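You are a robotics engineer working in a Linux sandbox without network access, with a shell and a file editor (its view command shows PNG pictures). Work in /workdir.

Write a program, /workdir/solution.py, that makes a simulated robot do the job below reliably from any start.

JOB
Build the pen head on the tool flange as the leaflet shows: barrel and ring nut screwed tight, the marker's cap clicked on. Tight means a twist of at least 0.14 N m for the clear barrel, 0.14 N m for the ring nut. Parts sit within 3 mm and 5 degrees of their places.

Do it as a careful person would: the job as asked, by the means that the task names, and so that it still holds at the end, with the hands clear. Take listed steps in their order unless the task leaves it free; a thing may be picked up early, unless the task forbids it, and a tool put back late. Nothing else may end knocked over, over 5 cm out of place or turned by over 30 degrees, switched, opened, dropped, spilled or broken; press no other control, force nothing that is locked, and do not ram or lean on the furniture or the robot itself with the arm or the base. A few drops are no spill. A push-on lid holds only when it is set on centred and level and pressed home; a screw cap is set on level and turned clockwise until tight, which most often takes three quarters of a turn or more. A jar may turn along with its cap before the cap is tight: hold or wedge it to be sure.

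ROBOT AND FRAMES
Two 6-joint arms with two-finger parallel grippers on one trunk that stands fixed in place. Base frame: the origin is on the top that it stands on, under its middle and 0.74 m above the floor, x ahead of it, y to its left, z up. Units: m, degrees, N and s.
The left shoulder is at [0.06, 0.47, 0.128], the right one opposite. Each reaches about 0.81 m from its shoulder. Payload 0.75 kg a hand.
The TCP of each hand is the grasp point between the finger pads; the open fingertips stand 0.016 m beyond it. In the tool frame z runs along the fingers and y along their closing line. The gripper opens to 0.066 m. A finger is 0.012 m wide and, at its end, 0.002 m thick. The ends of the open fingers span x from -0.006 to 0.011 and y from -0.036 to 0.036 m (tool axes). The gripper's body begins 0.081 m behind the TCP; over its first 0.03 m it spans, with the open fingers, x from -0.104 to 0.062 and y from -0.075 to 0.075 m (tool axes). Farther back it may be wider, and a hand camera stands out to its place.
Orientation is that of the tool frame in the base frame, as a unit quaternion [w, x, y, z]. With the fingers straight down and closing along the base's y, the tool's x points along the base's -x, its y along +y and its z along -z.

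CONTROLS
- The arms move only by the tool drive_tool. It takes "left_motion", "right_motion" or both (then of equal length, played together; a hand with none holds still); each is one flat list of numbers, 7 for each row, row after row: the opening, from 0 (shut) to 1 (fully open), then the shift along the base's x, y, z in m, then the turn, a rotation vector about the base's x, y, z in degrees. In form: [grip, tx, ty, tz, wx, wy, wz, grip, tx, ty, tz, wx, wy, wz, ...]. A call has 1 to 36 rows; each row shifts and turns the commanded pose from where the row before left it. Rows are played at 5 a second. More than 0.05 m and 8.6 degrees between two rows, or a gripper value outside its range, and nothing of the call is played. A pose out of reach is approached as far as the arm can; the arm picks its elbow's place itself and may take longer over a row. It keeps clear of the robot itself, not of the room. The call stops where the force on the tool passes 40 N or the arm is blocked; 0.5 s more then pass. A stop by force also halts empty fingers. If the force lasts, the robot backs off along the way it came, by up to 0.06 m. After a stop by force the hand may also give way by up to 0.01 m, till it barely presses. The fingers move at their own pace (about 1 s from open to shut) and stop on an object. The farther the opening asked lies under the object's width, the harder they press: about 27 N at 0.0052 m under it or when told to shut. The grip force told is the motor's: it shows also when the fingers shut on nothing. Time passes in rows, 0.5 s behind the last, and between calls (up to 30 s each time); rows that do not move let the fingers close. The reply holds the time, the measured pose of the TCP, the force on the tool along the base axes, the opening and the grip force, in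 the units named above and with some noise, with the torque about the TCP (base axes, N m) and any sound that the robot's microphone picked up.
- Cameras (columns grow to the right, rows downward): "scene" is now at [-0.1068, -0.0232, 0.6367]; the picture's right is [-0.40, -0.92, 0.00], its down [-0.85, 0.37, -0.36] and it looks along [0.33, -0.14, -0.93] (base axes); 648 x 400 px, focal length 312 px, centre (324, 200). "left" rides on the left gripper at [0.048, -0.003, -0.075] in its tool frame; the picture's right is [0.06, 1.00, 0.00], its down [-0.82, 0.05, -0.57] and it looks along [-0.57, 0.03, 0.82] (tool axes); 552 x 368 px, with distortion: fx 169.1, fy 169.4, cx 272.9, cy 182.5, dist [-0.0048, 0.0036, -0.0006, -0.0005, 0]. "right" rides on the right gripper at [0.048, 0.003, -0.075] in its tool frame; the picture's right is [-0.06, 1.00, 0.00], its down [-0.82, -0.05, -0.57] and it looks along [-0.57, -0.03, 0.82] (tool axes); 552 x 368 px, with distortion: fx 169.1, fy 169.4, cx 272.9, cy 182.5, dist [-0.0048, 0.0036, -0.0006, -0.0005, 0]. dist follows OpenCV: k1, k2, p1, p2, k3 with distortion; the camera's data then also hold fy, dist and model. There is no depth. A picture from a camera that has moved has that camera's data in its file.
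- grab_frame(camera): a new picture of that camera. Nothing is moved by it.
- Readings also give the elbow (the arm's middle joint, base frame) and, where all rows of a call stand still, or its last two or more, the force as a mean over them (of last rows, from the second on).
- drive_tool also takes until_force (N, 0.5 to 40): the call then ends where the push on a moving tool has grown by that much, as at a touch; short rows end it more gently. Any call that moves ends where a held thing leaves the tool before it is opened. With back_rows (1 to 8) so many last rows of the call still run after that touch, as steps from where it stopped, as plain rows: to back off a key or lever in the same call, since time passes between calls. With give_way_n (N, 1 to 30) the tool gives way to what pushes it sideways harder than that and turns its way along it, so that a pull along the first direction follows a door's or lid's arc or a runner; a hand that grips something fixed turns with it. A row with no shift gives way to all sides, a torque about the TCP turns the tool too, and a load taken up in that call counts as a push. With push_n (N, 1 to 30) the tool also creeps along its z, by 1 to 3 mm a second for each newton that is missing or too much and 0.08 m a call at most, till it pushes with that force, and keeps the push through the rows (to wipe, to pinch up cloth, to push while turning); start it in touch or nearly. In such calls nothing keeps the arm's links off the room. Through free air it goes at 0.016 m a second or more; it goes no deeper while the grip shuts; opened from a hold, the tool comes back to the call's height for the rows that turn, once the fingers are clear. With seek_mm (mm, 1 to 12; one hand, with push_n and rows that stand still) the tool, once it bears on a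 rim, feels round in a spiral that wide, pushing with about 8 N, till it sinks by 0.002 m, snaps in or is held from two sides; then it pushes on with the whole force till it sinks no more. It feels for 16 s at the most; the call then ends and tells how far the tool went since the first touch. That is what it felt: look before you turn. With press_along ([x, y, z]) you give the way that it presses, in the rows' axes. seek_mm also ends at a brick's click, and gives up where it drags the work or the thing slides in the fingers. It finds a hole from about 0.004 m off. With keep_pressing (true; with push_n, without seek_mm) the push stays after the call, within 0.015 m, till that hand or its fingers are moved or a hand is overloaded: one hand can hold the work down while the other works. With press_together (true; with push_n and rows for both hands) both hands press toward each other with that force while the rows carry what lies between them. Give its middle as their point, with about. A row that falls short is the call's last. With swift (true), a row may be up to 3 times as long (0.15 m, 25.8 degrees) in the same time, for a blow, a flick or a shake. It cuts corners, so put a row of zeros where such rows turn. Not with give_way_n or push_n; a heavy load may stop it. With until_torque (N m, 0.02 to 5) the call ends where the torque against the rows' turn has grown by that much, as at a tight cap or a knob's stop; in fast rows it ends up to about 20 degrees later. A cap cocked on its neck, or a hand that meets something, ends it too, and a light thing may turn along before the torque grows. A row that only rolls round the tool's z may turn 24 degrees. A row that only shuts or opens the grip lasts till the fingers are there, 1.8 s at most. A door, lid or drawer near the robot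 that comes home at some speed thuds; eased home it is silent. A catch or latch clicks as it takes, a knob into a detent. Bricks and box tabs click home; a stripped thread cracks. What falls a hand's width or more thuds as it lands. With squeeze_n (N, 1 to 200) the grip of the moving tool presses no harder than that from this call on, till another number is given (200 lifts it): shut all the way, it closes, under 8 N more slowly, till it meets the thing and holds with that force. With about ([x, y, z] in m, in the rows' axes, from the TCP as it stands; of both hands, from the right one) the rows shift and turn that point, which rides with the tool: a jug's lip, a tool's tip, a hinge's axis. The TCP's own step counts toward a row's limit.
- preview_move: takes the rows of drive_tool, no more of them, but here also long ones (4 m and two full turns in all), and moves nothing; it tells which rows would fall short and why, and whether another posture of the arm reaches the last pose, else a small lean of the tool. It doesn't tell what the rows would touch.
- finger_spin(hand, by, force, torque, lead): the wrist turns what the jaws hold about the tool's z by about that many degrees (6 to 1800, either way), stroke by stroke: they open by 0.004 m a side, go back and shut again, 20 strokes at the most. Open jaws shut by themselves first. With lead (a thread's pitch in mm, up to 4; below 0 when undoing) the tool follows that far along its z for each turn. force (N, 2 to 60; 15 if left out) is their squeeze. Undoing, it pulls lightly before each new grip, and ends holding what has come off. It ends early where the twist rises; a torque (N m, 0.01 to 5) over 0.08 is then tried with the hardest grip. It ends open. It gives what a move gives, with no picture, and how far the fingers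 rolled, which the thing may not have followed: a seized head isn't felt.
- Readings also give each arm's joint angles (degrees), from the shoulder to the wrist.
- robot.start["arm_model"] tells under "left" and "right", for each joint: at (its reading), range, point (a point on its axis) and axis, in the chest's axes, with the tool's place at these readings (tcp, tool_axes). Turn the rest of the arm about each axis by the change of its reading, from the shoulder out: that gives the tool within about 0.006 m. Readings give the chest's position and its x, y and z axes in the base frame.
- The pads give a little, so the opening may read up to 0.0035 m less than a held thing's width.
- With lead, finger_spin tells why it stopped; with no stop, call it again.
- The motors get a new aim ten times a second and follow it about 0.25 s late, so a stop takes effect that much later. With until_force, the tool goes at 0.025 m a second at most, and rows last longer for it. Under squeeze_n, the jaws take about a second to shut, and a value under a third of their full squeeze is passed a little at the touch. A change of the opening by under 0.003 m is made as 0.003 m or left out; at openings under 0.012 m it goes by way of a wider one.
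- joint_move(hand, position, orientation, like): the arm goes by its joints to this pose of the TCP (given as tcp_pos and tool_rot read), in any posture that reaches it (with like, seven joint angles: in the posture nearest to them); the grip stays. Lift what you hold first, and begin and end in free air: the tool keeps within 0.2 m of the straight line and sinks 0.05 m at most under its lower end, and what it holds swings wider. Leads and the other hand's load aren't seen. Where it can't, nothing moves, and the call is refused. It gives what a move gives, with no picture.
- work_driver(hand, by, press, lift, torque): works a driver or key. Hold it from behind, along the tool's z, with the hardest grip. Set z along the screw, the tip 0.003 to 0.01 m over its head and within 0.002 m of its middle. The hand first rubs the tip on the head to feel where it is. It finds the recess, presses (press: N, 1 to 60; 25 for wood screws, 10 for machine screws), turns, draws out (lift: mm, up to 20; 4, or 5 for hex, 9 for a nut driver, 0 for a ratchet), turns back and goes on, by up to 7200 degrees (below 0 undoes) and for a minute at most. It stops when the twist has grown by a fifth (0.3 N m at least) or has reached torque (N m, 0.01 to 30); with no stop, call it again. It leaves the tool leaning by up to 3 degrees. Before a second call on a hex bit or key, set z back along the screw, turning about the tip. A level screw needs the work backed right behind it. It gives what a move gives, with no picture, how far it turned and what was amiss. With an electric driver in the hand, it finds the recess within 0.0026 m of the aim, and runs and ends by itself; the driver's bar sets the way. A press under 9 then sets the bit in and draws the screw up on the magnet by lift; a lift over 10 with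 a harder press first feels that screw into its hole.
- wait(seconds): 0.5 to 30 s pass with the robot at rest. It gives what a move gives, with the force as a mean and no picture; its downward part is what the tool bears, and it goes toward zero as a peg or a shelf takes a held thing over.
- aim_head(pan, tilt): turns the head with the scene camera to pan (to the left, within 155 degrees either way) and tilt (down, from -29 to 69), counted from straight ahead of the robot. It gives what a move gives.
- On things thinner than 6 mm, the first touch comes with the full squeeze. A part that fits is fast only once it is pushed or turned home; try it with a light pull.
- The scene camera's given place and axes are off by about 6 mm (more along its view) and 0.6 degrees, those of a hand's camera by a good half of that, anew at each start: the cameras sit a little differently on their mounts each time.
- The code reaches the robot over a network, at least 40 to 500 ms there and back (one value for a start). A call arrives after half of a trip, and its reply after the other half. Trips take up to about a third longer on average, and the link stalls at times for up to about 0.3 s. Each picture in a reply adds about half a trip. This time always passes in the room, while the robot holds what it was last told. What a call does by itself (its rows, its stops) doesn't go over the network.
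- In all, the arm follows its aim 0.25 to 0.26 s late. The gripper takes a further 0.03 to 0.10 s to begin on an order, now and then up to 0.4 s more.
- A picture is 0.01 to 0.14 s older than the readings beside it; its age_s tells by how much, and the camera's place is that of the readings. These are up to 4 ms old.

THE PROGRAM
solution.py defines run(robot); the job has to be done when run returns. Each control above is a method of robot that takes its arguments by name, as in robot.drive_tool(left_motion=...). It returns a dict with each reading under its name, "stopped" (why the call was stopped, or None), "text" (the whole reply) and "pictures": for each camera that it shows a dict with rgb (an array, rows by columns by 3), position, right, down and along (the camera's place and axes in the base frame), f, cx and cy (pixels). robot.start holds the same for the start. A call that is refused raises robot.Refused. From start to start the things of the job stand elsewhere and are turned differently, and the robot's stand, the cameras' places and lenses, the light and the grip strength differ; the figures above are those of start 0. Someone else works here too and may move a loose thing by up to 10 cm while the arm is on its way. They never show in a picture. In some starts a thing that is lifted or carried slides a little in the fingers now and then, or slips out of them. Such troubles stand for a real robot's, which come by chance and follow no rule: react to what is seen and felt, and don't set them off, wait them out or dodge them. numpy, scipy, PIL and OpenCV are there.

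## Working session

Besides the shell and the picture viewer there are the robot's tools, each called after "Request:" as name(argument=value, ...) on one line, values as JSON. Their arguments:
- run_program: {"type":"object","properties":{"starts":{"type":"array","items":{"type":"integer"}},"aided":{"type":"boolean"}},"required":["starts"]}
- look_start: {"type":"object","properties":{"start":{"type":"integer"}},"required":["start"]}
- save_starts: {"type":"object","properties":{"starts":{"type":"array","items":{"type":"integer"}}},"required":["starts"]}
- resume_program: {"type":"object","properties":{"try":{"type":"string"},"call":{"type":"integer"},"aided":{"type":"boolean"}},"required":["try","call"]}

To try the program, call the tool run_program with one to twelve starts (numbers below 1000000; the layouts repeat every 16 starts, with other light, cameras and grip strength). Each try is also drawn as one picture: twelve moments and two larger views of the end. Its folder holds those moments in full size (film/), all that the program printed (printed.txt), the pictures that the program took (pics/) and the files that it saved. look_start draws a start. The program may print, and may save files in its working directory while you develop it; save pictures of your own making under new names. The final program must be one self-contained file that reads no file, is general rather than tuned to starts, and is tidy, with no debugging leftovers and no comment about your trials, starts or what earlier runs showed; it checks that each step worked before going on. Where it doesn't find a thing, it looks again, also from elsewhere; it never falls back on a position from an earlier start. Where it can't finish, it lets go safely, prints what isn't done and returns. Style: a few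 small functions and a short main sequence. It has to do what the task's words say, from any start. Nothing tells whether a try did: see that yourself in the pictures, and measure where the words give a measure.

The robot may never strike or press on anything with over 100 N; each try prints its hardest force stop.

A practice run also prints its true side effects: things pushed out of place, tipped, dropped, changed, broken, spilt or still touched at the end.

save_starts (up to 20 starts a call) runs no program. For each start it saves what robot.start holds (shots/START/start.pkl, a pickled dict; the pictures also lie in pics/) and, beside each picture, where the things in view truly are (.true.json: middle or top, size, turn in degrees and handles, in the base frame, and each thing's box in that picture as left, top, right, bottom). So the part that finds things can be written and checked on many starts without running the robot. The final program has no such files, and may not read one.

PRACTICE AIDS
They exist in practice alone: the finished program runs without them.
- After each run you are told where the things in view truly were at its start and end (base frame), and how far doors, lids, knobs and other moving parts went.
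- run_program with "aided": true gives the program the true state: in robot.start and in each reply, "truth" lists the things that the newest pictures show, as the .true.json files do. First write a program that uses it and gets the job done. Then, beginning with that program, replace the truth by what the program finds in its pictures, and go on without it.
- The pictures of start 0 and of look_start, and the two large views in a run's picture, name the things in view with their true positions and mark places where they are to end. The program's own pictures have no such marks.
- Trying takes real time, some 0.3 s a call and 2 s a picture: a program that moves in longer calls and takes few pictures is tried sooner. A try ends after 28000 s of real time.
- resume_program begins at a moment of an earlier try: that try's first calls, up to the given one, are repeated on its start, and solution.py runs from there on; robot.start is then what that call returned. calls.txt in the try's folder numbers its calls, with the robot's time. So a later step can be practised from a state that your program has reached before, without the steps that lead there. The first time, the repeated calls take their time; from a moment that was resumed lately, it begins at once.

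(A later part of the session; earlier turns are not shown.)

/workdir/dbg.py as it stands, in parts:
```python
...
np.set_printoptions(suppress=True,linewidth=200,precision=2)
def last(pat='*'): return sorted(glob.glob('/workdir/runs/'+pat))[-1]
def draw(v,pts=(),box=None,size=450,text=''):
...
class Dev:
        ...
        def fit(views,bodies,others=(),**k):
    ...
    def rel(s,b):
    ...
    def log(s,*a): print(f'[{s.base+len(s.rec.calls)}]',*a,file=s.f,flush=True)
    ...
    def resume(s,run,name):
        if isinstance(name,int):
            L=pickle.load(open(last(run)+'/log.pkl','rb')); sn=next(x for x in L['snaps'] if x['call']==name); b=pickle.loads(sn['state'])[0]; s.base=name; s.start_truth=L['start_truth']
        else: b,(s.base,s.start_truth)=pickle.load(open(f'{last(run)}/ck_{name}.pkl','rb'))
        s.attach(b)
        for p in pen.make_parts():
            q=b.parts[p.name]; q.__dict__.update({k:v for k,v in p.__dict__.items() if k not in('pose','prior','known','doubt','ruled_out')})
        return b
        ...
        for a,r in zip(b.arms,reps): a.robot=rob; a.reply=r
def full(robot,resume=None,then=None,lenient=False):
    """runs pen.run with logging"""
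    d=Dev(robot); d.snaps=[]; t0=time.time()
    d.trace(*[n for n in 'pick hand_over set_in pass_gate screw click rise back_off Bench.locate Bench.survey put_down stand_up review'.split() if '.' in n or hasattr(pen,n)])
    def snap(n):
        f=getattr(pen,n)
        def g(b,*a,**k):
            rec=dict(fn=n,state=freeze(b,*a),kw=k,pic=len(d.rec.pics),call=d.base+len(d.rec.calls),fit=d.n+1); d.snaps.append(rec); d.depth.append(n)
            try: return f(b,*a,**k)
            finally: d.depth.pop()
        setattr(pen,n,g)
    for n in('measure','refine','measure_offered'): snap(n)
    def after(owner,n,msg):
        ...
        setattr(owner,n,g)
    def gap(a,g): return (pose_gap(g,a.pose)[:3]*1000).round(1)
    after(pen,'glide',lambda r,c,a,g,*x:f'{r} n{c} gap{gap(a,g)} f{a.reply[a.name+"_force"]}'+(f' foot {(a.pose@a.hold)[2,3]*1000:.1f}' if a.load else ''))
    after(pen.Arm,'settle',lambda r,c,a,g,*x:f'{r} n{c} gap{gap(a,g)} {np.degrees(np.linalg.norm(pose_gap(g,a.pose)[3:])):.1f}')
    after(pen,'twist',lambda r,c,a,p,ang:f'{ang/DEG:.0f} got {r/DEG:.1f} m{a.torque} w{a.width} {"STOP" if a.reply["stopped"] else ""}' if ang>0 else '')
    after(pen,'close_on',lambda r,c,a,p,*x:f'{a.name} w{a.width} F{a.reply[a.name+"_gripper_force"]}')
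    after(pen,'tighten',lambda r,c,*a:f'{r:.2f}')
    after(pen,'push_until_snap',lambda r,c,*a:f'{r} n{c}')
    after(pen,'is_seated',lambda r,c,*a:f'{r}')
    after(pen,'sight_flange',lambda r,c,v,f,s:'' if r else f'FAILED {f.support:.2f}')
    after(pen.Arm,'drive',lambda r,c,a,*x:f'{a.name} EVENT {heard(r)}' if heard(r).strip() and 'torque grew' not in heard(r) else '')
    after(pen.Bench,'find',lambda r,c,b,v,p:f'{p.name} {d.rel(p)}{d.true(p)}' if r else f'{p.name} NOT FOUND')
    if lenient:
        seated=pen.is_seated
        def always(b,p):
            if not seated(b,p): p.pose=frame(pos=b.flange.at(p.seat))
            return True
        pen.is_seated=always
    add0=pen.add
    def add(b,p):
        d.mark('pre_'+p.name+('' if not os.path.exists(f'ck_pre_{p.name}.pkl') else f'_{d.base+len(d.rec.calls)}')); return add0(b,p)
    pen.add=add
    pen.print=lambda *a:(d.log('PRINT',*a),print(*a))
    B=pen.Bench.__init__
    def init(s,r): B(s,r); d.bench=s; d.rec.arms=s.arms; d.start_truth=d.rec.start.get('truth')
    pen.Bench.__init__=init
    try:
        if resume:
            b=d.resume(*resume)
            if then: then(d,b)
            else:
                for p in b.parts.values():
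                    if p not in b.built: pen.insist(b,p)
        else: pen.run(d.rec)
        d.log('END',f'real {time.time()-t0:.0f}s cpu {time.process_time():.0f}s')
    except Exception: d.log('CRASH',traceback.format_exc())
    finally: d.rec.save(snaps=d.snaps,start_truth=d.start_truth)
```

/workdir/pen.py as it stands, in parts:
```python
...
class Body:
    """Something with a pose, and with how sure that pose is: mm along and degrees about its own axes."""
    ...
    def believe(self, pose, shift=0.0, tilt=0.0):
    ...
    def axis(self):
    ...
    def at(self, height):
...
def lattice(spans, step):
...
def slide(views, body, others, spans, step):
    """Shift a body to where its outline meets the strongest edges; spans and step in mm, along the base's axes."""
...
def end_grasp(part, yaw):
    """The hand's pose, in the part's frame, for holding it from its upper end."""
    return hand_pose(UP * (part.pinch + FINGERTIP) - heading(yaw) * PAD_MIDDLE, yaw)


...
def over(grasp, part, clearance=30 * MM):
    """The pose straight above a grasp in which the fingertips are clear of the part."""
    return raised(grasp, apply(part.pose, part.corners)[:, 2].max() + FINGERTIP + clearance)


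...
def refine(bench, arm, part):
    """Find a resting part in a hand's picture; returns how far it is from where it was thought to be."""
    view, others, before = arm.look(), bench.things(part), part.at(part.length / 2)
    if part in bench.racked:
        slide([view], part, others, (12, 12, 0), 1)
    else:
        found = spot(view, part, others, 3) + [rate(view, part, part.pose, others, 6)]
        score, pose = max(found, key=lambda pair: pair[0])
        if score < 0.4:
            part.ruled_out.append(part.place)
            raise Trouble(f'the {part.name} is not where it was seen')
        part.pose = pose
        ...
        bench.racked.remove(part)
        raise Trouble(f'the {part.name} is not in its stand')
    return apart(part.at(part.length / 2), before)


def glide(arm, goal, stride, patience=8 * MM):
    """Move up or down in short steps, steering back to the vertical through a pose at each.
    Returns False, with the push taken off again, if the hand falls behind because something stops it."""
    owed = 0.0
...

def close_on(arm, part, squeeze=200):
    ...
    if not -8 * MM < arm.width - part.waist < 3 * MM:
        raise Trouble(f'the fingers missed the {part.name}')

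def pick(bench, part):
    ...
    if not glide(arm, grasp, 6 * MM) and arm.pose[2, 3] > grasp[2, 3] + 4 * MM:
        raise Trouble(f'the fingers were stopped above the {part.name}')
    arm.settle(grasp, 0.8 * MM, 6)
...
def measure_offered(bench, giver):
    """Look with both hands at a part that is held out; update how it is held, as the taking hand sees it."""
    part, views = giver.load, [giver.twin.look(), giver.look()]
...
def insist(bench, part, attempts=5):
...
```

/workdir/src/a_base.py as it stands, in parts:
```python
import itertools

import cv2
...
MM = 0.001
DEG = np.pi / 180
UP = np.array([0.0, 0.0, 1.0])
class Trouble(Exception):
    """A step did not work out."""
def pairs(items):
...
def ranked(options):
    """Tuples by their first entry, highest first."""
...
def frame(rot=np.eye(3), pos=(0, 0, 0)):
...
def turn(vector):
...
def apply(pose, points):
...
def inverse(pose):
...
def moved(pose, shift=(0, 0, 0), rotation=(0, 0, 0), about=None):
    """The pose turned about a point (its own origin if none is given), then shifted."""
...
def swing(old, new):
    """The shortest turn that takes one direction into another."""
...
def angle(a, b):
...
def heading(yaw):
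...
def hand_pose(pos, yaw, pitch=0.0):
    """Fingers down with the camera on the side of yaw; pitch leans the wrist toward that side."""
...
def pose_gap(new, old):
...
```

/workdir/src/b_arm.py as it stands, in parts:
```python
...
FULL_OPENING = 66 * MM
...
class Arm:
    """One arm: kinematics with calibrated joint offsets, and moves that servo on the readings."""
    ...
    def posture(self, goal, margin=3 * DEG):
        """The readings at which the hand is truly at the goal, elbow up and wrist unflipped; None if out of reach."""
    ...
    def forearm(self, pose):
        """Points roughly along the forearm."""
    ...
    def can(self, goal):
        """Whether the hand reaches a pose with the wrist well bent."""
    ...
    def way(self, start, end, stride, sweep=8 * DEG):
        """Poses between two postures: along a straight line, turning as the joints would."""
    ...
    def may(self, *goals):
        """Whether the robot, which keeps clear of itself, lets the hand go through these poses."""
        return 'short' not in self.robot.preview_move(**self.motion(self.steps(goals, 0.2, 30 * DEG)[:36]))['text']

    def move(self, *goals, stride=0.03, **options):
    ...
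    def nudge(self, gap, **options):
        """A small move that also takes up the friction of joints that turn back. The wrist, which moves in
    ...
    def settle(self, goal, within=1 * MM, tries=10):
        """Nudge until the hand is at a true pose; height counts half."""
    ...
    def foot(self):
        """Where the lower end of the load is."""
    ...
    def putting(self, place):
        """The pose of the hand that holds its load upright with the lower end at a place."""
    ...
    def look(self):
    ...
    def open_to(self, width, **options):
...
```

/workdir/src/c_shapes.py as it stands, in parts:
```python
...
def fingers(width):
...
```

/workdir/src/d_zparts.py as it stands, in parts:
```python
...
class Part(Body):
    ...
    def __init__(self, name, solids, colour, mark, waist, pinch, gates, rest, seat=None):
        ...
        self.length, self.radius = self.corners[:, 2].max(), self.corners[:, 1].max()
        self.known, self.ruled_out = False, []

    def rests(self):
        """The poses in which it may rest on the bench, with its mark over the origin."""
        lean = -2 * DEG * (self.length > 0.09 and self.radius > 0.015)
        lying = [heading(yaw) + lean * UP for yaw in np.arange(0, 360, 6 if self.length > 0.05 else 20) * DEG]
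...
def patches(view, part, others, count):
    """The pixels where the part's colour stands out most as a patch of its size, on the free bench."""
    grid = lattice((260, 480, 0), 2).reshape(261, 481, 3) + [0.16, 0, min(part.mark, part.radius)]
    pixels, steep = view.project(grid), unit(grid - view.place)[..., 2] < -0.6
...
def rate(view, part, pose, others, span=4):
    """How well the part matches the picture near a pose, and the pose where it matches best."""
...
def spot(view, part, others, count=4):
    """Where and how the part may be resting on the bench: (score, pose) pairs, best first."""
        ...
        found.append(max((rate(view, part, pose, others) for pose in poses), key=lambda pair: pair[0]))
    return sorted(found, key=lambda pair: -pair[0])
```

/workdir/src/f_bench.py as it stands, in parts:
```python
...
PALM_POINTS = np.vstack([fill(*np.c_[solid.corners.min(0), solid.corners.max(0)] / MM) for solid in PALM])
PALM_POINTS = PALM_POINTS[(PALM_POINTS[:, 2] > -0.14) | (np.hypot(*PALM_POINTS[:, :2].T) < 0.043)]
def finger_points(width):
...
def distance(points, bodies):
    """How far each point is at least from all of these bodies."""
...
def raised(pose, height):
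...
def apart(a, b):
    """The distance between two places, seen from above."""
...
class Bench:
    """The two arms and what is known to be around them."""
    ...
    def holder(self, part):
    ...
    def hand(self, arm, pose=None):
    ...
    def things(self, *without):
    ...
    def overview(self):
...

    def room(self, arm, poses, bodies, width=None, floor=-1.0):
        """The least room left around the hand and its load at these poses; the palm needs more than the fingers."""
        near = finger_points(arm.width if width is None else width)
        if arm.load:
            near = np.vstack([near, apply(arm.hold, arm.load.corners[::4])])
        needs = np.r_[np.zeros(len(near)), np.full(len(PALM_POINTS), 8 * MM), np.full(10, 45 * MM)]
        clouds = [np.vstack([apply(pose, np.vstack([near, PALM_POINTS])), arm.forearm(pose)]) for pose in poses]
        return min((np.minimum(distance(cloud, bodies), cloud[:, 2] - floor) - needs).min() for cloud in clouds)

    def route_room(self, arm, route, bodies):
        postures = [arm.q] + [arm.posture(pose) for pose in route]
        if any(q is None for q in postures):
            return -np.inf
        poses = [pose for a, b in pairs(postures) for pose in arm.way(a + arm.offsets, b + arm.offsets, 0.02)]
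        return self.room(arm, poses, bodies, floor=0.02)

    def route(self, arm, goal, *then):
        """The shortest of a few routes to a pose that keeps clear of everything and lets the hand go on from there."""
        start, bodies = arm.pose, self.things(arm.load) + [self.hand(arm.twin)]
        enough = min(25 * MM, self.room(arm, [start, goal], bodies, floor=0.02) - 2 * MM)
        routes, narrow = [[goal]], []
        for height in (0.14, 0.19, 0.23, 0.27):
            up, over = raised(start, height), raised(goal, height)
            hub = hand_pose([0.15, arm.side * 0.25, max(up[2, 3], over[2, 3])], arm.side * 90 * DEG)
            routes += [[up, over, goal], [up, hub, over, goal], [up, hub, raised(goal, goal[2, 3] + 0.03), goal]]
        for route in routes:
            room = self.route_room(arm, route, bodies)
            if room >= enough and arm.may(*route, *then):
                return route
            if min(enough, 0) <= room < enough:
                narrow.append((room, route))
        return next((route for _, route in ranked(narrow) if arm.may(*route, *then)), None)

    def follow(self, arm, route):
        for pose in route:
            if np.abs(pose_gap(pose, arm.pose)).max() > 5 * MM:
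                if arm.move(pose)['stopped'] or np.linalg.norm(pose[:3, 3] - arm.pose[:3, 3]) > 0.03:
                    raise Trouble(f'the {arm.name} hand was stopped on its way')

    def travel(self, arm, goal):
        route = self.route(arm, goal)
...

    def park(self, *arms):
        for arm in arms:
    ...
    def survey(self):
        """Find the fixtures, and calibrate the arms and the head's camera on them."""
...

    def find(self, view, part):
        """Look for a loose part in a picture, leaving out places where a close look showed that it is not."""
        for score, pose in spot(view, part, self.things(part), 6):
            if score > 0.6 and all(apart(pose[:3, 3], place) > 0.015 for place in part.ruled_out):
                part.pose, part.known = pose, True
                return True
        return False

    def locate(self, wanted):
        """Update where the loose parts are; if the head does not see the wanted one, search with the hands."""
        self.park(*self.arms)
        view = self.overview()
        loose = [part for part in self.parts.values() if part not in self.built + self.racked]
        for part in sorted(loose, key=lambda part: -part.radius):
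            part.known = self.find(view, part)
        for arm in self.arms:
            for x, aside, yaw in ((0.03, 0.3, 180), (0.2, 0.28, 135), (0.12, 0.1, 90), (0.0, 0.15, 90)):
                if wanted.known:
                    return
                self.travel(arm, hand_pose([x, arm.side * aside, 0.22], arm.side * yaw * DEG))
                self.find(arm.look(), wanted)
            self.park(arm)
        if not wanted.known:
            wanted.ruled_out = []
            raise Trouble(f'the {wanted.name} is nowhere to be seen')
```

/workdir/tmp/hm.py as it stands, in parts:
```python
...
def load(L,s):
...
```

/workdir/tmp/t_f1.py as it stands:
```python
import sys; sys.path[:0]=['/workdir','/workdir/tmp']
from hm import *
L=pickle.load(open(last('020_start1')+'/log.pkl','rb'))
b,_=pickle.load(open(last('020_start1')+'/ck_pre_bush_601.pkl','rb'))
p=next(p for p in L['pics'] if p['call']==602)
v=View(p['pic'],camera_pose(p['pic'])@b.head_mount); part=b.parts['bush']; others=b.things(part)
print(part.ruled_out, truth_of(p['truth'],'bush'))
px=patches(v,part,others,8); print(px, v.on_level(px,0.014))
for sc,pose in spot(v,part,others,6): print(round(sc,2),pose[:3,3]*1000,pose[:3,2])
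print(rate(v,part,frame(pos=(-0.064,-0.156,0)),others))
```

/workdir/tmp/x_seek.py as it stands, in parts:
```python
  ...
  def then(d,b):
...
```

```bash
cd /workdir; python - <<'E'
def sub(f,a,b):
    s=open(f).read(); assert s.count(a)==1,(f,a,s.count(a)); open(f,'w').write(s.replace(a,b))
sub('src/a_base.py','import itertools\n','import heapq\nimport itertools\n')
sub('src/b_arm.py',"return 'short' not in self.robot","return 'fall short' not in self.robot")
f='src/f_bench.py'
s=open(f).read()
a=s.index('    def room(self'); b=s.index('    def park(self')
s=s[:a]+'''    def room(self, arm, poses, bodies, width=None, floor=-1.0):
        """The least room left around the hand and its load at these poses; the palm needs more than the fingers."""
        near = finger_points(arm.width if width is None else width)
        if arm.load:
            near = np.vstack([near, apply(arm.hold, arm.load.corners[::4])])
        counts = len(near), len(PALM_POINTS), 10
        needs, floors = np.repeat([0, 8 * MM, 45 * MM], counts), np.repeat([floor, max(floor, 0), 0], counts)
        clouds = [np.vstack([apply(pose, np.vstack([near, PALM_POINTS])), arm.forearm(pose)]) for pose in poses]
        return min((np.minimum(distance(cloud, bodies), cloud[:, 2] - floors) - needs).min() for cloud in clouds)

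    def routes(self, arm, goal):
        """Routes to a pose that keep clear of everything: the wide ones, shortest first, then the narrow ones."""
        start, bodies = arm.pose, self.things(arm.load) + [self.hand(arm.twin)]
        enough = min(25 * MM, self.room(arm, [start, goal], bodies, floor=0.02) - 2 * MM)
        routes, narrow = [[goal]], []
        for height in (0.14, 0.19, 0.23, 0.27):
            up, over = raised(start, height), raised(goal, height)
            hub = hand_pose([0.15, arm.side * 0.25, max(up[2, 3], over[2, 3])], arm.side * 90 * DEG)
            routes += [[up, over, goal], [up, hub, over, goal], [moved(start, UP * 0.04), hub, moved(goal, UP * 0.04), goal]]
        for route in routes:
            postures = [arm.q, *map(arm.posture, route)]
            if all(q is not None for q in postures):
                poses = [pose for a, b in pairs(postures) for pose in arm.way(a + arm.offsets, b + arm.offsets, 0.02)]
                room = self.room(arm, poses, bodies, floor=0.02)
                if room >= enough:
                    yield route
                elif room >= 0:
                    narrow.append((room, route))
        yield from (route for _, route in ranked(narrow))

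    def try_travel(self, arm, goal, *then):
        """Go to a pose if the robot allows a route to it and on through further poses; returns whether it did."""
        route = next((route for route in itertools.islice(self.routes(arm, goal), 3) if arm.may(*route, *then)), [])
        for pose in route:
            if np.abs(pose_gap(pose, arm.pose)).max() > 5 * MM:
                if arm.move(pose)['stopped'] or np.linalg.norm(pose[:3, 3] - arm.pose[:3, 3]) > 0.03:
                    raise Trouble(f'the {arm.name} hand was stopped on its way')
        return bool(route)

    def travel(self, arm, goal):
        if not self.try_travel(arm, goal):
            raise Trouble(f'no free way for the {arm.name} hand')

    def begin(self, task, plans, bodies, width=None, floor=-1.0):
        """Go to the start of the best plan that can be carried out; returns its arm and poses. A plan is a liking
        (in metres), an arm and its poses. Lack of room and a wound-up wrist are taken off the liking."""
        queue = sorted((-liking, False, index) for index, (liking, _, _) in enumerate(plans))
        while queue:
            cost, rated, index = heapq.heappop(queue)
            _, arm, poses = plans[index]
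            if rated and self.try_travel(arm, *poses):
                return arm, poses
            if not rated and all(map(arm.can, poses)):
                room = self.room(arm, poses, bodies, width, floor)
                if room > -2 * MM:
                    cost += max(15 * MM - room, 0) + 1.5 * MM * abs(arm.posture(poses[0])[5])
                    heapq.heappush(queue, (cost, True, index))
        raise Trouble(f'no room to {task}')

'''+s[b:]
a=s.index('    def find(self'); 
s=s[:a]+'''    def find(self, view, part):
        """Look for a loose part in a picture, leaving out places where a close look showed that it is not."""
        for score, pose in spot(view, part, self.things(part), 8):
            if score > 0.6 and all(apart(pose[:3, 3], place) > 0.015 for place in part.ruled_out):
                part.pose, part.known = pose, True
                return True
        return False

    def take_stock(self):
        """See with the head where the loose parts are."""
        self.park(*self.arms)
        view = self.overview()
        loose = [part for part in self.parts.values() if part not in self.built + self.racked]
        for part in sorted(loose, key=lambda part: -part.radius):
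            part.known = self.find(view, part)

    def search(self, part):
        """Look all over the bench with the hands' cameras."""
        for arm in self.arms:
            self.park(arm.twin)
            for x, aside, yaw in ((0.0, 0.25, 180), (0.2, 0.28, 135), (0.12, 0.1, 90), (0.0, 0.15, 90)):
                pose = hand_pose([x, arm.side * aside, 0.24], arm.side * yaw * DEG)
                if self.try_travel(arm, pose) and self.find(arm.look(), part):
                    return self.park(arm)
        part.ruled_out = []
        raise Trouble(f'the {part.name} is nowhere to be seen')
'''
open(f,'w').write(s)
sub('src/d_zparts.py',"grid = lattice((260, 480, 0), 2).reshape(261, 481, 3) + [0.16, 0, min(part.mark, part.radius)]","grid = lattice((252, 480, 0), 2).reshape(253, 481, 3) + [0.168, 0, min(part.mark, part.radius)]")
sub('src/d_zparts.py',"    return sorted(found, key=lambda pair: -pair[0])","    return ranked(found)")
E
cat > src/g_hands.py <<'E'


# ---------------------------------------------------------------- picking

PAD_MIDDLE = 2 * MM
FINGERTIP = 17 * MM
PLAY = 14 * MM
STRAIGHT = np.cos(15 * DEG)


def pinching(place, yaw, pitch=0.0, depth=0.0):
    """The hand's pose with the fingertips at a place or some way beyond it."""
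    return hand_pose(place, yaw, pitch) @ frame(pos=(-PAD_MIDDLE, 0, depth - FINGERTIP))


def end_grasp(part, yaw):
    """The hand's pose, in the part's frame, for holding it from its upper end."""
    return pinching(UP * part.pinch, yaw)


def grasps(part, pitch):
    """The poses of this pitch in which the fingers close across a resting part."""
    place = part.at(part.length / 2 if part.is_long else part.pinch)
    if part.axis[2] > 0.9:
        place = part.at(part.pinch + 0.7 * min(part.length - part.pinch, 11 * MM) * abs(np.sin(pitch)))
    if abs(part.axis[2]) > 0.9:
        beside_clip = (-30, -15, 0, 15, 30, 150, 165, 180, 195, 210)
        return [pinching(place, yaw * DEG, pitch) for yaw in (beside_clip if part.name == 'cap' else range(0, 360, 10))]
    yaw = np.arctan2(part.axis[1], part.axis[0])
    poses = [pinching(place, way, pitch, 5 * MM) for way in (yaw, yaw + np.pi)]
    return [moved(pose, UP * max(2 * MM - apply(pose, finger_points(0))[:, 2].min(), 0)) for pose in poses]


def over(grasp, part, clearance=30 * MM):
    """The pose straight above a grasp in which the fingertips are clear of the part."""
    top = apply(part.pose, part.corners)[:, 2].max()
    return moved(grasp, UP * (top + clearance - apply(grasp, finger_points(0))[:, 2].min()))


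def hover(bench, part, arms):
    """Bring an open hand over the part, to take it as nearly from its upper end as there is room for.
    Returns the arm and the grasp in the part's frame."""
    plans = []
    for arm, pitch in itertools.product(arms, np.arange(-50, 51, 10) * DEG):
        for grasp in grasps(part, pitch):
            straightness = -grasp[:3, 2] @ (UP if part.is_long and abs(part.axis[2]) < 0.5 else part.axis)
            liking = 0.06 * straightness + 5 * MM * (straightness > STRAIGHT) - 0.03 * apart(grasp[:3, 3], arm.shoulder)
            plans.append((liking, arm, [over(grasp, part), moved(grasp, -UP * 2 * MM)]))
    arm, poses = bench.begin(f'take the {part.name}', plans, bench.things(part, *bench.built, bench.flange) if part.is_set_in
                             else bench.things(part), part.waist + PLAY)
    return arm, inverse(part.pose) @ moved(poses[1], UP * 2 * MM)


def refine(bench, arm, part):
    """Find a resting part in a hand's picture; returns how far its ends are from where they were thought to be."""
    view, others, before = arm.look(), bench.things(part), part.ends
    if part in bench.racked:
        slide([view], part, others, (12, 12, 0), 1)
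    else:
        score, pose = rate(view, part, part.pose, others, 6)
        score, pose = ranked([(score + 0.1, pose), *spot(view, part, others, 3)])[0]
        if score < 0.5:
            part.ruled_out.append(part.place)
            raise Trouble(f'the {part.name} is not where it was seen')
        part.pose = pose
    standing = abs(part.axis[2]) > 0.9
    fit([view], [part.believe(part.pose, (3, 3, 1) if standing else 2, 0.1 if standing else (6, 6, 0))], others)
    if part in bench.racked and part.support < 0.3:
        bench.racked.remove(part)
        raise Trouble(f'the {part.name} is not in its stand')
    return np.linalg.norm(part.ends - before, axis=1).max()


def approach(bench, part):
    """Hover over a part, lower and lower, until it is seen where it is thought to be; returns the arm and the grasp."""
    for arm in bench.arms:
        arm.open_to(part.waist + PLAY)
    arm, grasp = hover(bench, part, bench.arms)
    if part.is_set_in:
        return arm, part.pose @ grasp
    surprise = refine(bench, arm, part)
    for _ in range(4):
        if surprise > 0.04:
            bench.park(arm)
        arm, grasp = hover(bench, part, bench.arms if surprise > 0.04 else [arm])
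        arm.settle(over(part.pose @ grasp, part, 8 * MM), 1.5 * MM)
        surprise = refine(bench, arm, part)
        if surprise < 4 * MM:
            return arm, part.pose @ grasp
    raise Trouble(f'the {part.name} cannot be made out')


def glide(arm, goal, stride, patience=8 * MM):
    """Move up or down in short steps, steering back to the vertical through a pose at each.
    Returns False, with the push taken off again, if the hand falls behind because something stops it."""
    owed = 0.0
    for _ in range(80):
        gap, height = pose_gap(goal, arm.pose), arm.pose[2, 3]
        if abs(gap[2]) < 1.5 * MM:
            return True
        gap[2] = np.clip(gap[2], -stride, stride)
        arm.nudge(gap)
        behind = gap[2] - (arm.pose[2, 3] - height)
        owed = owed + behind if behind / gap[2] > 0.5 else 0.0
        if abs(owed) > patience:
            arm.drive([np.r_[-UP * owed * 0.7, 0, 0, 0]])
            break
    return False


def close_on(arm, part, squeeze=200):
    arm.open_to(0, squeeze_n=squeeze)
    if not -(8 if part.is_long else 4) * MM < arm.width - part.waist < 4 * MM:
        part.ruled_out += [part.place] * part.is_set_in
        raise Trouble(f'the fingers missed the {part.name}')


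def centred(hold, part):
    """A part's pose in the hand once the closing fingers have pushed it into their middle plane."""
    hold = moved(hold, rotation=swing(hold[:3, 2], hold[:3, 2] * [1, 0, 1]))
    return moved(hold, (0, -hold[1, 3], 0))


def pick(bench, part):
    """Take hold of a part, and lift it unless it is in its place on the flange."""
    arm, grasp = approach(bench, part)
    arm.settle(over(grasp, part, 6 * MM), 1.5 * MM)
    if not glide(arm, grasp, 6 * MM) and arm.pose[2, 3] > grasp[2, 3] + 4 * MM:
        raise Trouble(f'the fingers were stopped above the {part.name}')
    arm.settle(grasp, 0.8 * MM, 6)
    close_on(arm, part)
    arm.load, arm.hold = part, centred(inverse(arm.pose) @ part.pose, part)
    bench.racked = [other for other in bench.racked if other is not part]
    part.ruled_out = []
    if not part.is_set_in:
        glide(arm, moved(grasp, UP * 45 * MM), 12 * MM, 20 * MM)
    return arm


def let_go(arm, part):
    if arm.load:
        part.pose, arm.load = arm.pose @ arm.hold, None
    arm.open_to(part.waist + PLAY)


def put_down(bench, arm):
    """Set the load on a free spot of the bench, as near to upright as the hand can lean and the part can stand."""
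    part, bodies, plans = arm.load, bench.things(arm.load), []
    lean = np.arctan2(arm.hold[0, 2], -arm.hold[2, 2])
    for quarters, x, aside, yaw in itertools.product(range(-2, 3), (0.02, 0.07, 0.12, 0.17), (0.14, 0.2, 0.26), range(0, 360, 30)):
        pitch, place = quarters * 90 * DEG - lean, np.array([x, arm.side * aside, 0])
        if abs(pitch) < 62 * DEG and (quarters % 2 or part.name != 'marker'):
            pose = pinching(place, yaw * DEG, np.clip(pitch, -50 * DEG, 50 * DEG))
            pose = moved(pose, -UP * apply(pose @ arm.hold, part.corners)[:, 2].min())
            liking = 0.3 * min(distance(place[None] + UP * 5 * MM, bodies)[0], 0.07) - 0.05 * abs(quarters)
            plans.append((liking - 0.01 * abs(np.sin(yaw * DEG)), arm, [moved(pose, UP * 0.03), pose]))
    pose = bench.begin(f'put the {part.name} down', plans, bodies)[1][1]
    glide(arm, moved(pose, -UP * 2 * MM), 5 * MM, 7 * MM)
    let_go(arm, part)
    glide(arm, over(arm.pose, part), 12 * MM, 20 * MM)


# ---------------------------------------------------------------- handing over

def meetings(bench, giver):
    """Plans for showing the upper end of the load so that the other hand has room to take it."""
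    part, taker, bodies = giver.load, giver.twin, bench.things(giver.load)
    for aside, roll in itertools.product((0.09, 0.04), np.arange(0, 360, 15) * DEG):
        give = hand_pose(bench.flange.place + [0.02, aside, 0.21], giver.side * 90 * DEG, 45 * DEG) @ frame(turn(UP * roll))
        shown = give @ giver.hold
        if shown[2, 2] > 0.6 and giver.can(give):
            rooms = [bench.room(taker, poses, bodies + [bench.hand(giver, give)], part.waist + PLAY)
                     for _, _, poses in takings(taker, part, shown) if all(map(taker.can, poses))]
            if rooms:
                yield min(max(rooms), 15 * MM) + 0.005 * shown[2, 2] + 0.02 * aside, giver, [give]


def takings(taker, part, shown):
    """Plans for taking a part that is held out at a pose."""
    ends = [shown @ end_grasp(part, yaw * DEG) for yaw in range(0, 360, 30)]
    return [(0, taker, [moved(end, shown[:3, 2] * 0.05), end]) for end in ends]


def measure_offered(bench, giver):
    """Look with both hands at a part that is held out; update how it is held, as the taking hand sees it."""
    part, views = giver.load, [giver.twin.look(), giver.look()]
    hands = [bench.hand(arm) for arm in bench.arms]
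    part.pose = giver.pose @ giver.hold
    fit(views[1:], [part.believe(part.pose, 2, (3, 3, 0))], hands, reaches=(6, 4, 3, 2))
    before = part.place
    slide(views[:1], part, hands, (6, 6, 6), 1)
    views[1].believe(moved(views[1].pose, part.place - before), 3, 1)
    fit(views, [part.believe(part.pose, 3, (3, 3, 0))], hands)
    giver.hold = inverse(giver.pose) @ part.pose


def hand_over(bench, giver):
    """Pass a long part that was picked up lying to the other hand, which holds it from its upper end."""
    part, taker, task = giver.load, giver.twin, f'hand the {giver.load.name} over'
    taker.open_to(part.waist + PLAY)
    bench.begin(task, list(meetings(bench, giver)), bench.things(part))
    shown = giver.pose @ giver.hold
    grasp = inverse(shown) @ bench.begin(task, takings(taker, part, shown), bench.things(part) + [bench.hand(giver)])[1][1]

    def take(short):
        return giver.pose @ giver.hold @ frame(pos=UP * short) @ grasp

    for short in (0.05, 0.03):
        taker.settle(take(short), 1.5 * MM)
        measure_offered(bench, giver)
    taker.settle(take(0.025), 1.5 * MM)
    taker.move(take(0), stride=8 * MM)
    taker.settle(take(0), 0.8 * MM)
    close_on(taker, part)
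    taker.load, taker.hold, giver.load = part, inverse(taker.pose) @ giver.pose @ giver.hold, None
    giver.open_to(part.waist + 2 * PLAY)
    giver.move(giver.pose @ frame(pos=-0.07 * UP), stride=15 * MM)
    bench.park(giver)
    return taker
E
cat > src/h_build.py <<'E'


# ---------------------------------------------------------------- watching the work

def watch(bench, helper, place, poses):
    """Bring a hand's camera to the side of a place, clear of the other hand at these poses."""
    plans = []
    for bearing, away, above in itertools.product((90, 75, 105, 60, 120), (0.09, 0.11, 0.13, 0.15), (0.03, 0.06, 0.09)):
        side = heading(helper.side * bearing * DEG)
        pose = hand_pose(place + side * away + UP * above, helper.side * bearing * DEG, 35 * DEG)
        plans.append((-(away + 0.2 * abs(above - 0.06) + 0.02 * abs(side[0])) / 3, helper, [pose]))
    helper.open_to(FULL_OPENING)
    bodies = bench.things(helper.twin.load) + [bench.hand(helper.twin, pose) for pose in poses]
    bench.begin('watch', plans, bodies, floor=0.04)


def measure(bench, part, span):
    """Look with both hands at a part that is over the flange, within a span in mm of where it is thought to be.
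    Returns the views."""
    views = [arm.look() for arm in bench.arms]
    for view in views:
        view.believe(view.pose, 0.7, 0.4)
    others = bench.things(part, bench.flange) + [bench.hand(arm) for arm in bench.arms]
    fit(views, [bench.flange], [part, *others], reaches=(3, 2))
    slide(views, part, [bench.flange, *others], (span, span, span), 1)
    fit(views, [part.believe(part.pose, 2), bench.flange], others, reaches=(3, 2, 1.5, 1.5))
    straight, support = part.pose, part.support
    fit(views, [part.believe(part.pose, 2, (5, 5, 0)), bench.flange], others, reaches=(4, 3, 2, 1.5, 1.5))
    if angle(part.axis, straight[:3, 2]) * part.length < 2 * MM or part.support < support + 0.05:
        part.pose, part.support = straight, support
    arm = bench.holder(part)
    if arm:
        arm.hold = inverse(arm.pose) @ part.pose
    return views


def is_on_flange(bench, part):
    """Look for a part around its place on the flange; if it is there, it gets the pose that it has."""
    part.pose = frame(pos=bench.flange.at(part.seat + 2 * MM))
    views = measure(bench, part, 6)
    others = bench.things(part) + [bench.hand(arm) for arm in bench.arms]
    return part.support > 0.3 and max(rate(view, part, part.pose, others, 1)[0] for view in views) > 0.5


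def sits_at(bench, part, height):
    return np.abs(part.place - bench.flange.at(height)).max() < 3 * MM


def locate(bench, part):
    """Find a part: on the bench with the head, else on the flange or elsewhere with the hands."""
    bench.take_stock()
    if not part.known and all(apart(bench.flange.place, place) > 0.01 for place in part.ruled_out):
        part.pose = frame(pos=bench.flange.at(part.rest))
        for arm in bench.arms:
            watch(bench, arm, part.at(part.length), [arm.twin.pose])
        part.known = part.is_faint or is_on_flange(bench, part)
        bench.park(*bench.arms)
    if not part.known:
        bench.search(part)
    part.is_set_in = apart(part.place, bench.flange.place) < 3 * MM and part.place[2] < part.rest + 3 * MM


def fetch(bench, part):
    """The arm that holds the part from its upper end, after whatever it takes to get there."""
    for _ in range(5):
        arm = bench.holder(part)
        if arm is None:
            locate(bench, part)
            arm = pick(bench, part)
        if -arm.hold[2, 2] > STRAIGHT:
            return arm
        if part.is_long and abs(arm.hold[2, 2]) < 0.4:
            return hand_over(bench, arm)
        put_down(bench, arm)
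    raise Trouble(f'the {part.name} does not get upright')


# ---------------------------------------------------------------- setting parts in

def line_up(bench, arm, place):
    """Hold the load's lower end at a place, by eye if the part shows well."""
    for _ in range(3):
        arm.settle(arm.putting(place), 0.6 * MM, 8)
        if not arm.load.is_faint:
            measure(bench, arm.load, 3)
        if apart(arm.foot, place) < 0.9 * MM:
            break


def pass_gate(bench, arm, gate, below):
    """Lower the load from just over a gate down to a height; where it catches, feel around for the way in."""
    for _ in range(4):
        glide(arm, arm.putting(gate + UP * 5 * MM), 8 * MM)
        line_up(bench, arm, gate + UP * 4 * MM)
        glide(arm, arm.putting(np.r_[gate[:2], below - 4 * MM]), 4 * MM, 7 * MM)
        if arm.foot[2] > below + 3.5 * MM:
            arm.drive(np.zeros((3, 6)), push_n=4, seek_mm=4, press_along=[0, 0, -1])
            if arm.foot[2] < below + 3.5 * MM:
                arm.settle(arm.putting(np.r_[gate[:2], arm.foot[2] + MM]), 1.5 * MM, 4)
        if arm.foot[2] < below + 4.5 * MM and apart(arm.foot, gate) < 5 * MM:
            return
    raise Trouble(f'the {arm.load.name} does not go in')


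def check_beneath(bench, part):
    """Before the barrel hides it, make sure that the plunger still stands on the spring."""
    plunger = bench.parts['plunger']
    if part.name == 'barrel' and not (is_on_flange(bench, plunger) and sits_at(bench, plunger, plunger.seat)):
        bench.built.remove(plunger)
        raise Trouble('the plunger has left its place')


def set_in(bench, arm):
    """Carry the load over the flange and lower it until it rests in its place."""
    part, gates, plans = arm.load, [bench.flange.at(height) for height in arm.load.gates], []
    if part.name == 'bush':
        gates[0] = bench.built[-1].at(bench.built[-1].length)
    places = gates[0] + UP * 15 * MM, bench.flange.at(part.seat)
    for rank, yaw in enumerate((150, 180, 135, 210, 30, 0)):
        swivel = UP * (arm.side * yaw * DEG - np.arctan2(arm.pose[1, 0], arm.pose[0, 0]))
        plans.append((-0.01 * rank, arm, [moved(arm.putting(place), rotation=swivel, about=place) for place in places]))
    poses = bench.begin(f'set the {part.name} in', plans, bench.things(part, bench.flange, *bench.built))[1]
    if not part.is_faint:
        watch(bench, arm.twin, places[0], poses)
        measure(bench, part, 6)
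        check_beneath(bench, part)
    for gate in gates:
        pass_gate(bench, arm, gate, part.rest if gate is gates[-1] else gate[2] - 10 * MM)


def rise(bench, arm, part):
    """Lift the open hand off a part that has been set in."""
    top = max(body.at(body.length)[2] for body in [part, *bench.built])
    glide(arm, raised(arm.pose, top + FINGERTIP + 15 * MM), 15 * MM, 25 * MM)


# ---------------------------------------------------------------- fastening

STROKE = 165 * DEG
TIGHT = 0.14
THREAD_PITCH = 1.5 * MM


def twist(arm, part, angle, **options):
    """Turn the hand clockwise about the part's axis; returns how far it turned."""
    start, count = arm.roll(arm.q), int(abs(angle) / (40 * DEG)) + 1
    turns = np.arange(1, count + 1) * angle / count
    arm.move(*[moved(arm.pose, rotation=-UP * turned, about=part.place) for turned in turns], **options)
    return arm.roll(arm.q) - start


def regrip(arm, part):
    """Take hold of a part on its thread with the wrist wound back, and so lightly that the thread cannot strip."""
    let_go(arm, part)
    grasp = part.pose @ end_grasp(part, (275 - 25 * arm.side) * DEG)
    twist(arm, part, arm.roll(arm.posture(grasp)) - arm.roll(arm.q))
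    arm.settle(grasp, 1.2 * MM, 6)
    close_on(arm, part, 0.8 / part.waist)


def tighten(arm, part, friction):
    """Turn on in small steps to the thread's stop; returns the highest twist that the part bore."""
    most = 0.0
    for _ in range(8):
        twist(arm, part, 4 * DEG)
        most = max(most, arm.torque - friction)
        if most > 2.2 * TIGHT:
            break
    return most


def screw(bench, arm, part):
    bench.park(arm.twin)
    let_go(arm, part)
    turned, frictions = 0.0, [0.1]
    for _ in range(12):
        part.pose = frame(pos=bench.flange.at(max(part.rest - THREAD_PITCH * turned / (2 * np.pi), part.seat)))
        regrip(arm, part)
        turned += twist(arm, part, STROKE, until_torque=0.12)
        if not arm.reply['stopped']:
            frictions.append(arm.torque)
        elif tighten(arm, part, np.median(frictions)) > 1.2 * TIGHT:
            return
    raise Trouble(f'the {part.name} does not get tight')


def push_until_snap(arm):
    """Push down in short steps until the snap is heard or the hand has given way; returns whether it was."""
    start = arm.pose
    for _ in range(10):
        if 'snap' in arm.heard or arm.pose[2, 3] < start[2, 3] - 6 * MM or arm.reply[arm.name + '_force'][2] > 30:
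            break
        gap = pose_gap(start, arm.pose)
        arm.nudge(np.r_[gap[:2], -3 * MM, gap[3:]])
    arm.drive([np.r_[UP * 6 * MM, 0, 0, 0]])
    return 'snap' in arm.heard


def click(bench, arm, part):
    """Press the cap home while holding it; if the fingers slide first, press on its top with their tips."""
    if push_until_snap(arm):
        return
    let_go(arm, part)
    part.pose = frame(pos=bench.flange.at(part.rest))
    rise(bench, arm, part)
    arm.open_to(0)
    touch = pinching(part.at(part.length), arm.side * 150 * DEG)
    arm.settle(moved(touch, UP * 6 * MM), 0.6 * MM)
    glide(arm, moved(touch, -UP * 4 * MM), 4 * MM, 7 * MM)
    pressed = push_until_snap(arm)
    rise(bench, arm, part)
    if not pressed:
        raise Trouble('the cap does not click on')


# ---------------------------------------------------------------- the job

def add(bench, part):
    """One step of the leaflet."""
    for arm in bench.arms:
        if arm.load not in (None, part):
            put_down(bench, arm)
    arm = fetch(bench, part)
    if not part.is_set_in:
        arm.heard = ''
        set_in(bench, arm)
    if part.name in ('barrel', 'nut'):
        screw(bench, arm, part)
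    if part.name == 'cap':
        click(bench, arm, part)
    let_go(arm, part)
    rise(bench, arm, part)
    if not part.is_faint:
        watch(bench, arm.twin, part.at(part.length), [arm.pose])
        if not (is_on_flange(bench, part) and sits_at(bench, part, part.seat)):
            raise Trouble(f'the {part.name} does not sit right')
    bench.built.append(part)
    bench.park(arm.twin, arm)


def back_off(bench):
    """Draw both hands back from whatever they were at, and park the empty ones."""
    for arm in sorted(bench.arms, key=lambda arm: arm.load is not None):
        if not arm.load:
            arm.open_to(max(arm.width + PLAY, 0.04))
        if arm.pose[2, 2] < -0.95:
            glide(arm, raised(arm.pose, 0.25), 15 * MM, 25 * MM)
        elif not arm.load:
            arm.move(arm.pose @ frame(pos=-0.04 * UP), stride=15 * MM)
    bench.park(*[arm for arm in bench.arms if not arm.load])


def missing(bench):
    return [part for part in bench.parts.values() if part not in bench.built]


def build(bench, setbacks=15):
    """Add the parts in their order; after a setback, draw back and go on from how things then stand."""
    for setback in range(setbacks):
        try:
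            if setback:
                back_off(bench)
            while missing(bench):
                add(bench, missing(bench)[0])
            return
        except (Trouble, bench.robot.Refused) as trouble:
            print(f'Setback: {trouble}.')


def clear_hands(bench):
    back_off(bench)
    for arm in bench.arms:
        if arm.load:
            put_down(bench, arm)
    bench.park(*bench.arms)


def run(robot):
    bench = Bench(robot)
    try:
        bench.survey()
        build(bench)
        clear_hands(bench)
    except (Trouble, robot.Refused) as trouble:
        print(f'Stopped: {trouble}.')
    names = [part.name for part in missing(bench)]
    print('Not fitted: ' + ', '.join(names) if names else 'The pen head is built.')
E
python - <<'E'
def sub(f,a,b):
    s=open(f).read(); assert s.count(a)==1,(f,a,s.count(a)); open(f,'w').write(s.replace(a,b))
sub('/workdir/src/d_zparts.py','''        self.known, self.ruled_out = False, []

    def rests(self):''','''        self.is_long, self.is_faint = self.length > 0.09, colour == 'steel'
        self.known, self.is_set_in, self.ruled_out = False, False, []

    @property
    def ends(self):
        return np.array([self.place, self.at(self.length)])

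    def rests(self):''')
sub('/workdir/src/d_zparts.py',"(self.length > 0.09 and self.radius > 0.015)","(self.name == 'barrel')")
f='/workdir/dbg.py'
sub(f,"'pick hand_over set_in pass_gate screw click rise back_off Bench.locate Bench.survey put_down stand_up review'","'pick hand_over set_in pass_gate screw click rise back_off locate Bench.search Bench.survey put_down'")
sub(f,"    after(pen,'is_seated',lambda r,c,*a:f'{r}')\n","""    after(pen,'is_on_flange',lambda r,c,*a:f'{r}')
    after(pen,'sits_at',lambda r,c,*a:f'{r}')
    def hp(p): return f'{(p[:3,3]*1000).round()} yaw{np.degrees(np.arctan2(-p[0,1],p[1,1]))+180:.0f} pitch{np.degrees(np.arcsin(p[2,0]))*-1:.0f}'
    after(pen.Bench,'begin',lambda r,c,b,t,*a:f'{t}: {r[0].name} n{c} {hp(r[1][-1])}')
    drive0=pen.Arm.drive
    def drive(a,steps,**k):
        r=drive0(a,steps,**k)
        if 'seek_mm' in k: d.log('    SEEK',d.rel(Body([],a.pose@a.hold)),r['stopped'] and r['stopped'][30:70])
        elif 'out of reach' in r['text']: d.log('    STALL',a.name,hp(a.pose))
        return r
    pen.Arm.drive=drive
""")
s=open(f).read(); a=s.index('    if lenient:'); b=s.index('    add0=pen.add'); s=s[:a]+s[b:]
s=s.replace("""                for p in b.parts.values():
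                    if p not in b.built: pen.insist(b,p)
""","""                pen.build(b); pen.clear_hands(b)
""").replace("not in('pose','prior','known','doubt','ruled_out')})","not in('pose','prior','known','doubt','ruled_out','is_set_in')}); q.__dict__.setdefault('is_set_in',False)")
s=s.replace("def full(robot,resume=None,then=None,lenient=False):","def full(robot,resume=None,then=None):")
s=s.replace("""        else: pen.run(d.rec)
""","""        elif then: b=pen.Bench(d.rec); b.survey(); then(d,b)
        else: pen.run(d.rec)
""")
open(f,'w').write(s)
E
sh build.sh; cat > tmp/hs.py <<'E'
import sys; sys.path[:0]=['/workdir','/workdir/tmp']
from hm import *
# is_on_flange: present (the part just set in, the plunger under the hovering barrel) and absent (the next part)
def one(run):
    L=pickle.load(open(run+'/log.pkl','rb')); out=[]; first=True
    for s in L['snaps']:
        if s['fn']!='measure': continue
        b,args=load(L,s); part=args[0]; names=list(b.parts)
        todo=[]
        if not b.holder(part):
            if part.name!='spring': todo.append((part.name,'present'))
            if part.name!='cap': todo.append((names[names.index(part.name)+1],'absent'))
        elif part.name=='barrel' and first: first=False; todo.append(('plunger','under'))
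        for n,kind in todo:
            b,args=load(L,s); p=b.parts[n]
            if kind=='absent': b.built.append(args[0]); b.racked=[]
            p.pose=frame(pos=b.flange.at(p.seat+2*MM)); views=pen.measure(b,p,6); others=b.things(p)+[b.hand(a) for a in b.arms]
            out.append((n,kind,run[-2:],p.support,sorted(rate(v,p,p.pose,others,1)[0] for v in views),(p.place-b.flange.at(p.seat))*1000))
    return out
R=[r for o in Pool(2).map(one,sorted(glob.glob('/workdir/runs/'+sys.argv[1]))) for r in o]
for key in sorted({r[:2] for r in R}):
    S=[r for r in R if r[:2]==key]
    print(*key,'sup',np.array([r[3] for r in S]),'col',np.array([r[4][1] for r in S]))
    if key[1]!='absent': print('       dz',np.array([r[5][2] for r in S]).round(1),'lat',np.array([np.abs(r[5][:2]).max() for r in S]).round(1))
E
python tmp/hs.py '020_*'; python tmp/t_f1.py 2>&1 | tail -12 | head -4
```

```text
barrel absent sup [0.17 0.13 0.14 0.14 0.16 0.1  0.12 0.11 0.1  0.11] col [-0.54 -0.45 -0.6  -0.59 -0.4  -0.55 -0.65 -0.52 -0.51 -0.59]
barrel present sup [0.8  0.81 0.84 0.78 0.87 0.79 0.79 0.78 0.78 0.8 ] col [1.11 0.67 0.82 0.65 0.84 0.88 0.61 0.52 0.77 0.75]
       dz [-0.5 -0.  -0.1 -0.1 -0.3  0.1 -0.3 -1.1 -0.5 -0. ] lat [0.6 0.4 0.1 0.6 0.1 0.5 0.7 0.2 0.9 0.7]
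bush absent sup [0.49 0.43 0.46 0.42 0.49 0.47 0.46 0.44 0.59 0.45] col [0.22 0.21 0.19 0.13 0.33 0.25 0.34 0.12 0.21 0.17]
bush present sup [0.87 0.85 0.85 0.97 0.98 0.86 0.78 0.93 0.82] col [1.42 1.44 1.37 1.46 1.48 1.3  1.33 1.45 1.47]
       dz [-1.  -1.1 -0.7 -1.  -1.  -0.6 -0.9 -0.8 -1.6] lat [0.1 0.4 0.4 0.1 0.5 0.7 0.3 0.6 0.2]
cap absent sup [0.03 0.06 0.09 0.17 0.08 0.2  0.12 0.07] col [0.02 0.02 0.08 0.32 0.07 0.2  0.25 0.06]
cap present sup [0.82 0.82 0.73 0.79 0.84 0.76 0.78 0.83] col [0.87 0.89 0.68 0.91 0.86 0.78 0.84 0.89]
       dz [-1.1 -8.2 -1.9 -1.  -0.6 -1.  -1.6 -1.4] lat [0.9 0.6 0.8 0.5 0.4 0.6 1.5 0.7]
marker absent sup [0.1  0.2  0.11 0.14 0.21 0.12 0.15 0.11 0.14 0.07] col [-0.24  0.13  0.37 -0.08 -0.43  0.06  0.05 -0.23  0.33 -0.27]
marker present sup [0.74 0.76 0.68 0.71 0.75 0.65 0.77 0.7  0.75 0.7 ] col [1.35 1.26 1.37 1.29 1.33 1.37 1.36 1.33 1.33 1.32]
       dz [-1.  -1.4 -6.  -1.7 -0.8 -1.8 -0.6 -2.3 -1.1 -1.6] lat [1.  0.4 0.6 0.9 0.3 1.  1.7 0.6 0.6 0.2]
nut absent sup [0.09 0.16 0.16 0.19 0.18 0.2  0.08 0.19 0.14] col [-0.44  0.41 -0.44 -0.39 -0.29 -0.34  0.37 -0.48  0.49]
nut present sup [0.79 0.82 0.81 0.77 0.79 0.77 0.77 0.72] col [1.42 1.34 1.07 1.45 1.31 1.44 1.41 1.49]
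       dz [-0.7 -0.3 -0.5 -0.6 -0.9 -1.2 -1.3 -0.7] lat [0.3 0.2 0.8 0.1 0.5 1.  0.4 0.8]
plunger absent sup [0.16 0.2  0.19 0.15 0.29 0.22 0.23 0.14 0.19 0.19] col [ 0.2   0.24 -0.29  0.31  0.19  0.33  0.1   0.08  0.2   0.  ]
plunger present sup [0.73 0.67 0.62 0.63 0.67 0.66 0.7  0.64 0.65 0.66] col [1.5  1.24 1.3  1.22 1.44 1.39 1.31 1.03 1.44 1.25]
       dz [-0.3 -0.2 -7.7 -0.1 -0.1  0.2 -0.1  0.1  0.2 -0. ] lat [0.6 0.6 0.7 0.5 0.7 0.9 0.3 1.1 0.6 0.3]
plunger under sup [0.92 0.89 0.77 0.59 0.77 0.89 0.79 0.7  0.67 0.68] col [1.46 1.22 1.25 1.1  1.47 1.3  1.29 1.21 1.47 1.21]
       dz [ 2.6  2.6 -5.   3.  -3.6  3.6 -2.1  1.2 -2.7  1.7] lat [3.2 3.  3.3 4.4 3.4 3.  3.4 2.  4.4 4.2]
 [ 0.35 -0.18  0.01]
 [ 0.38  0.31  0.01]]
1.32 [ -55.   -165.97    0.1 ] [0. 0. 1.]
0.81 [281.15 256.    14.5 ] [-0.17  0.98  0.  ]
```

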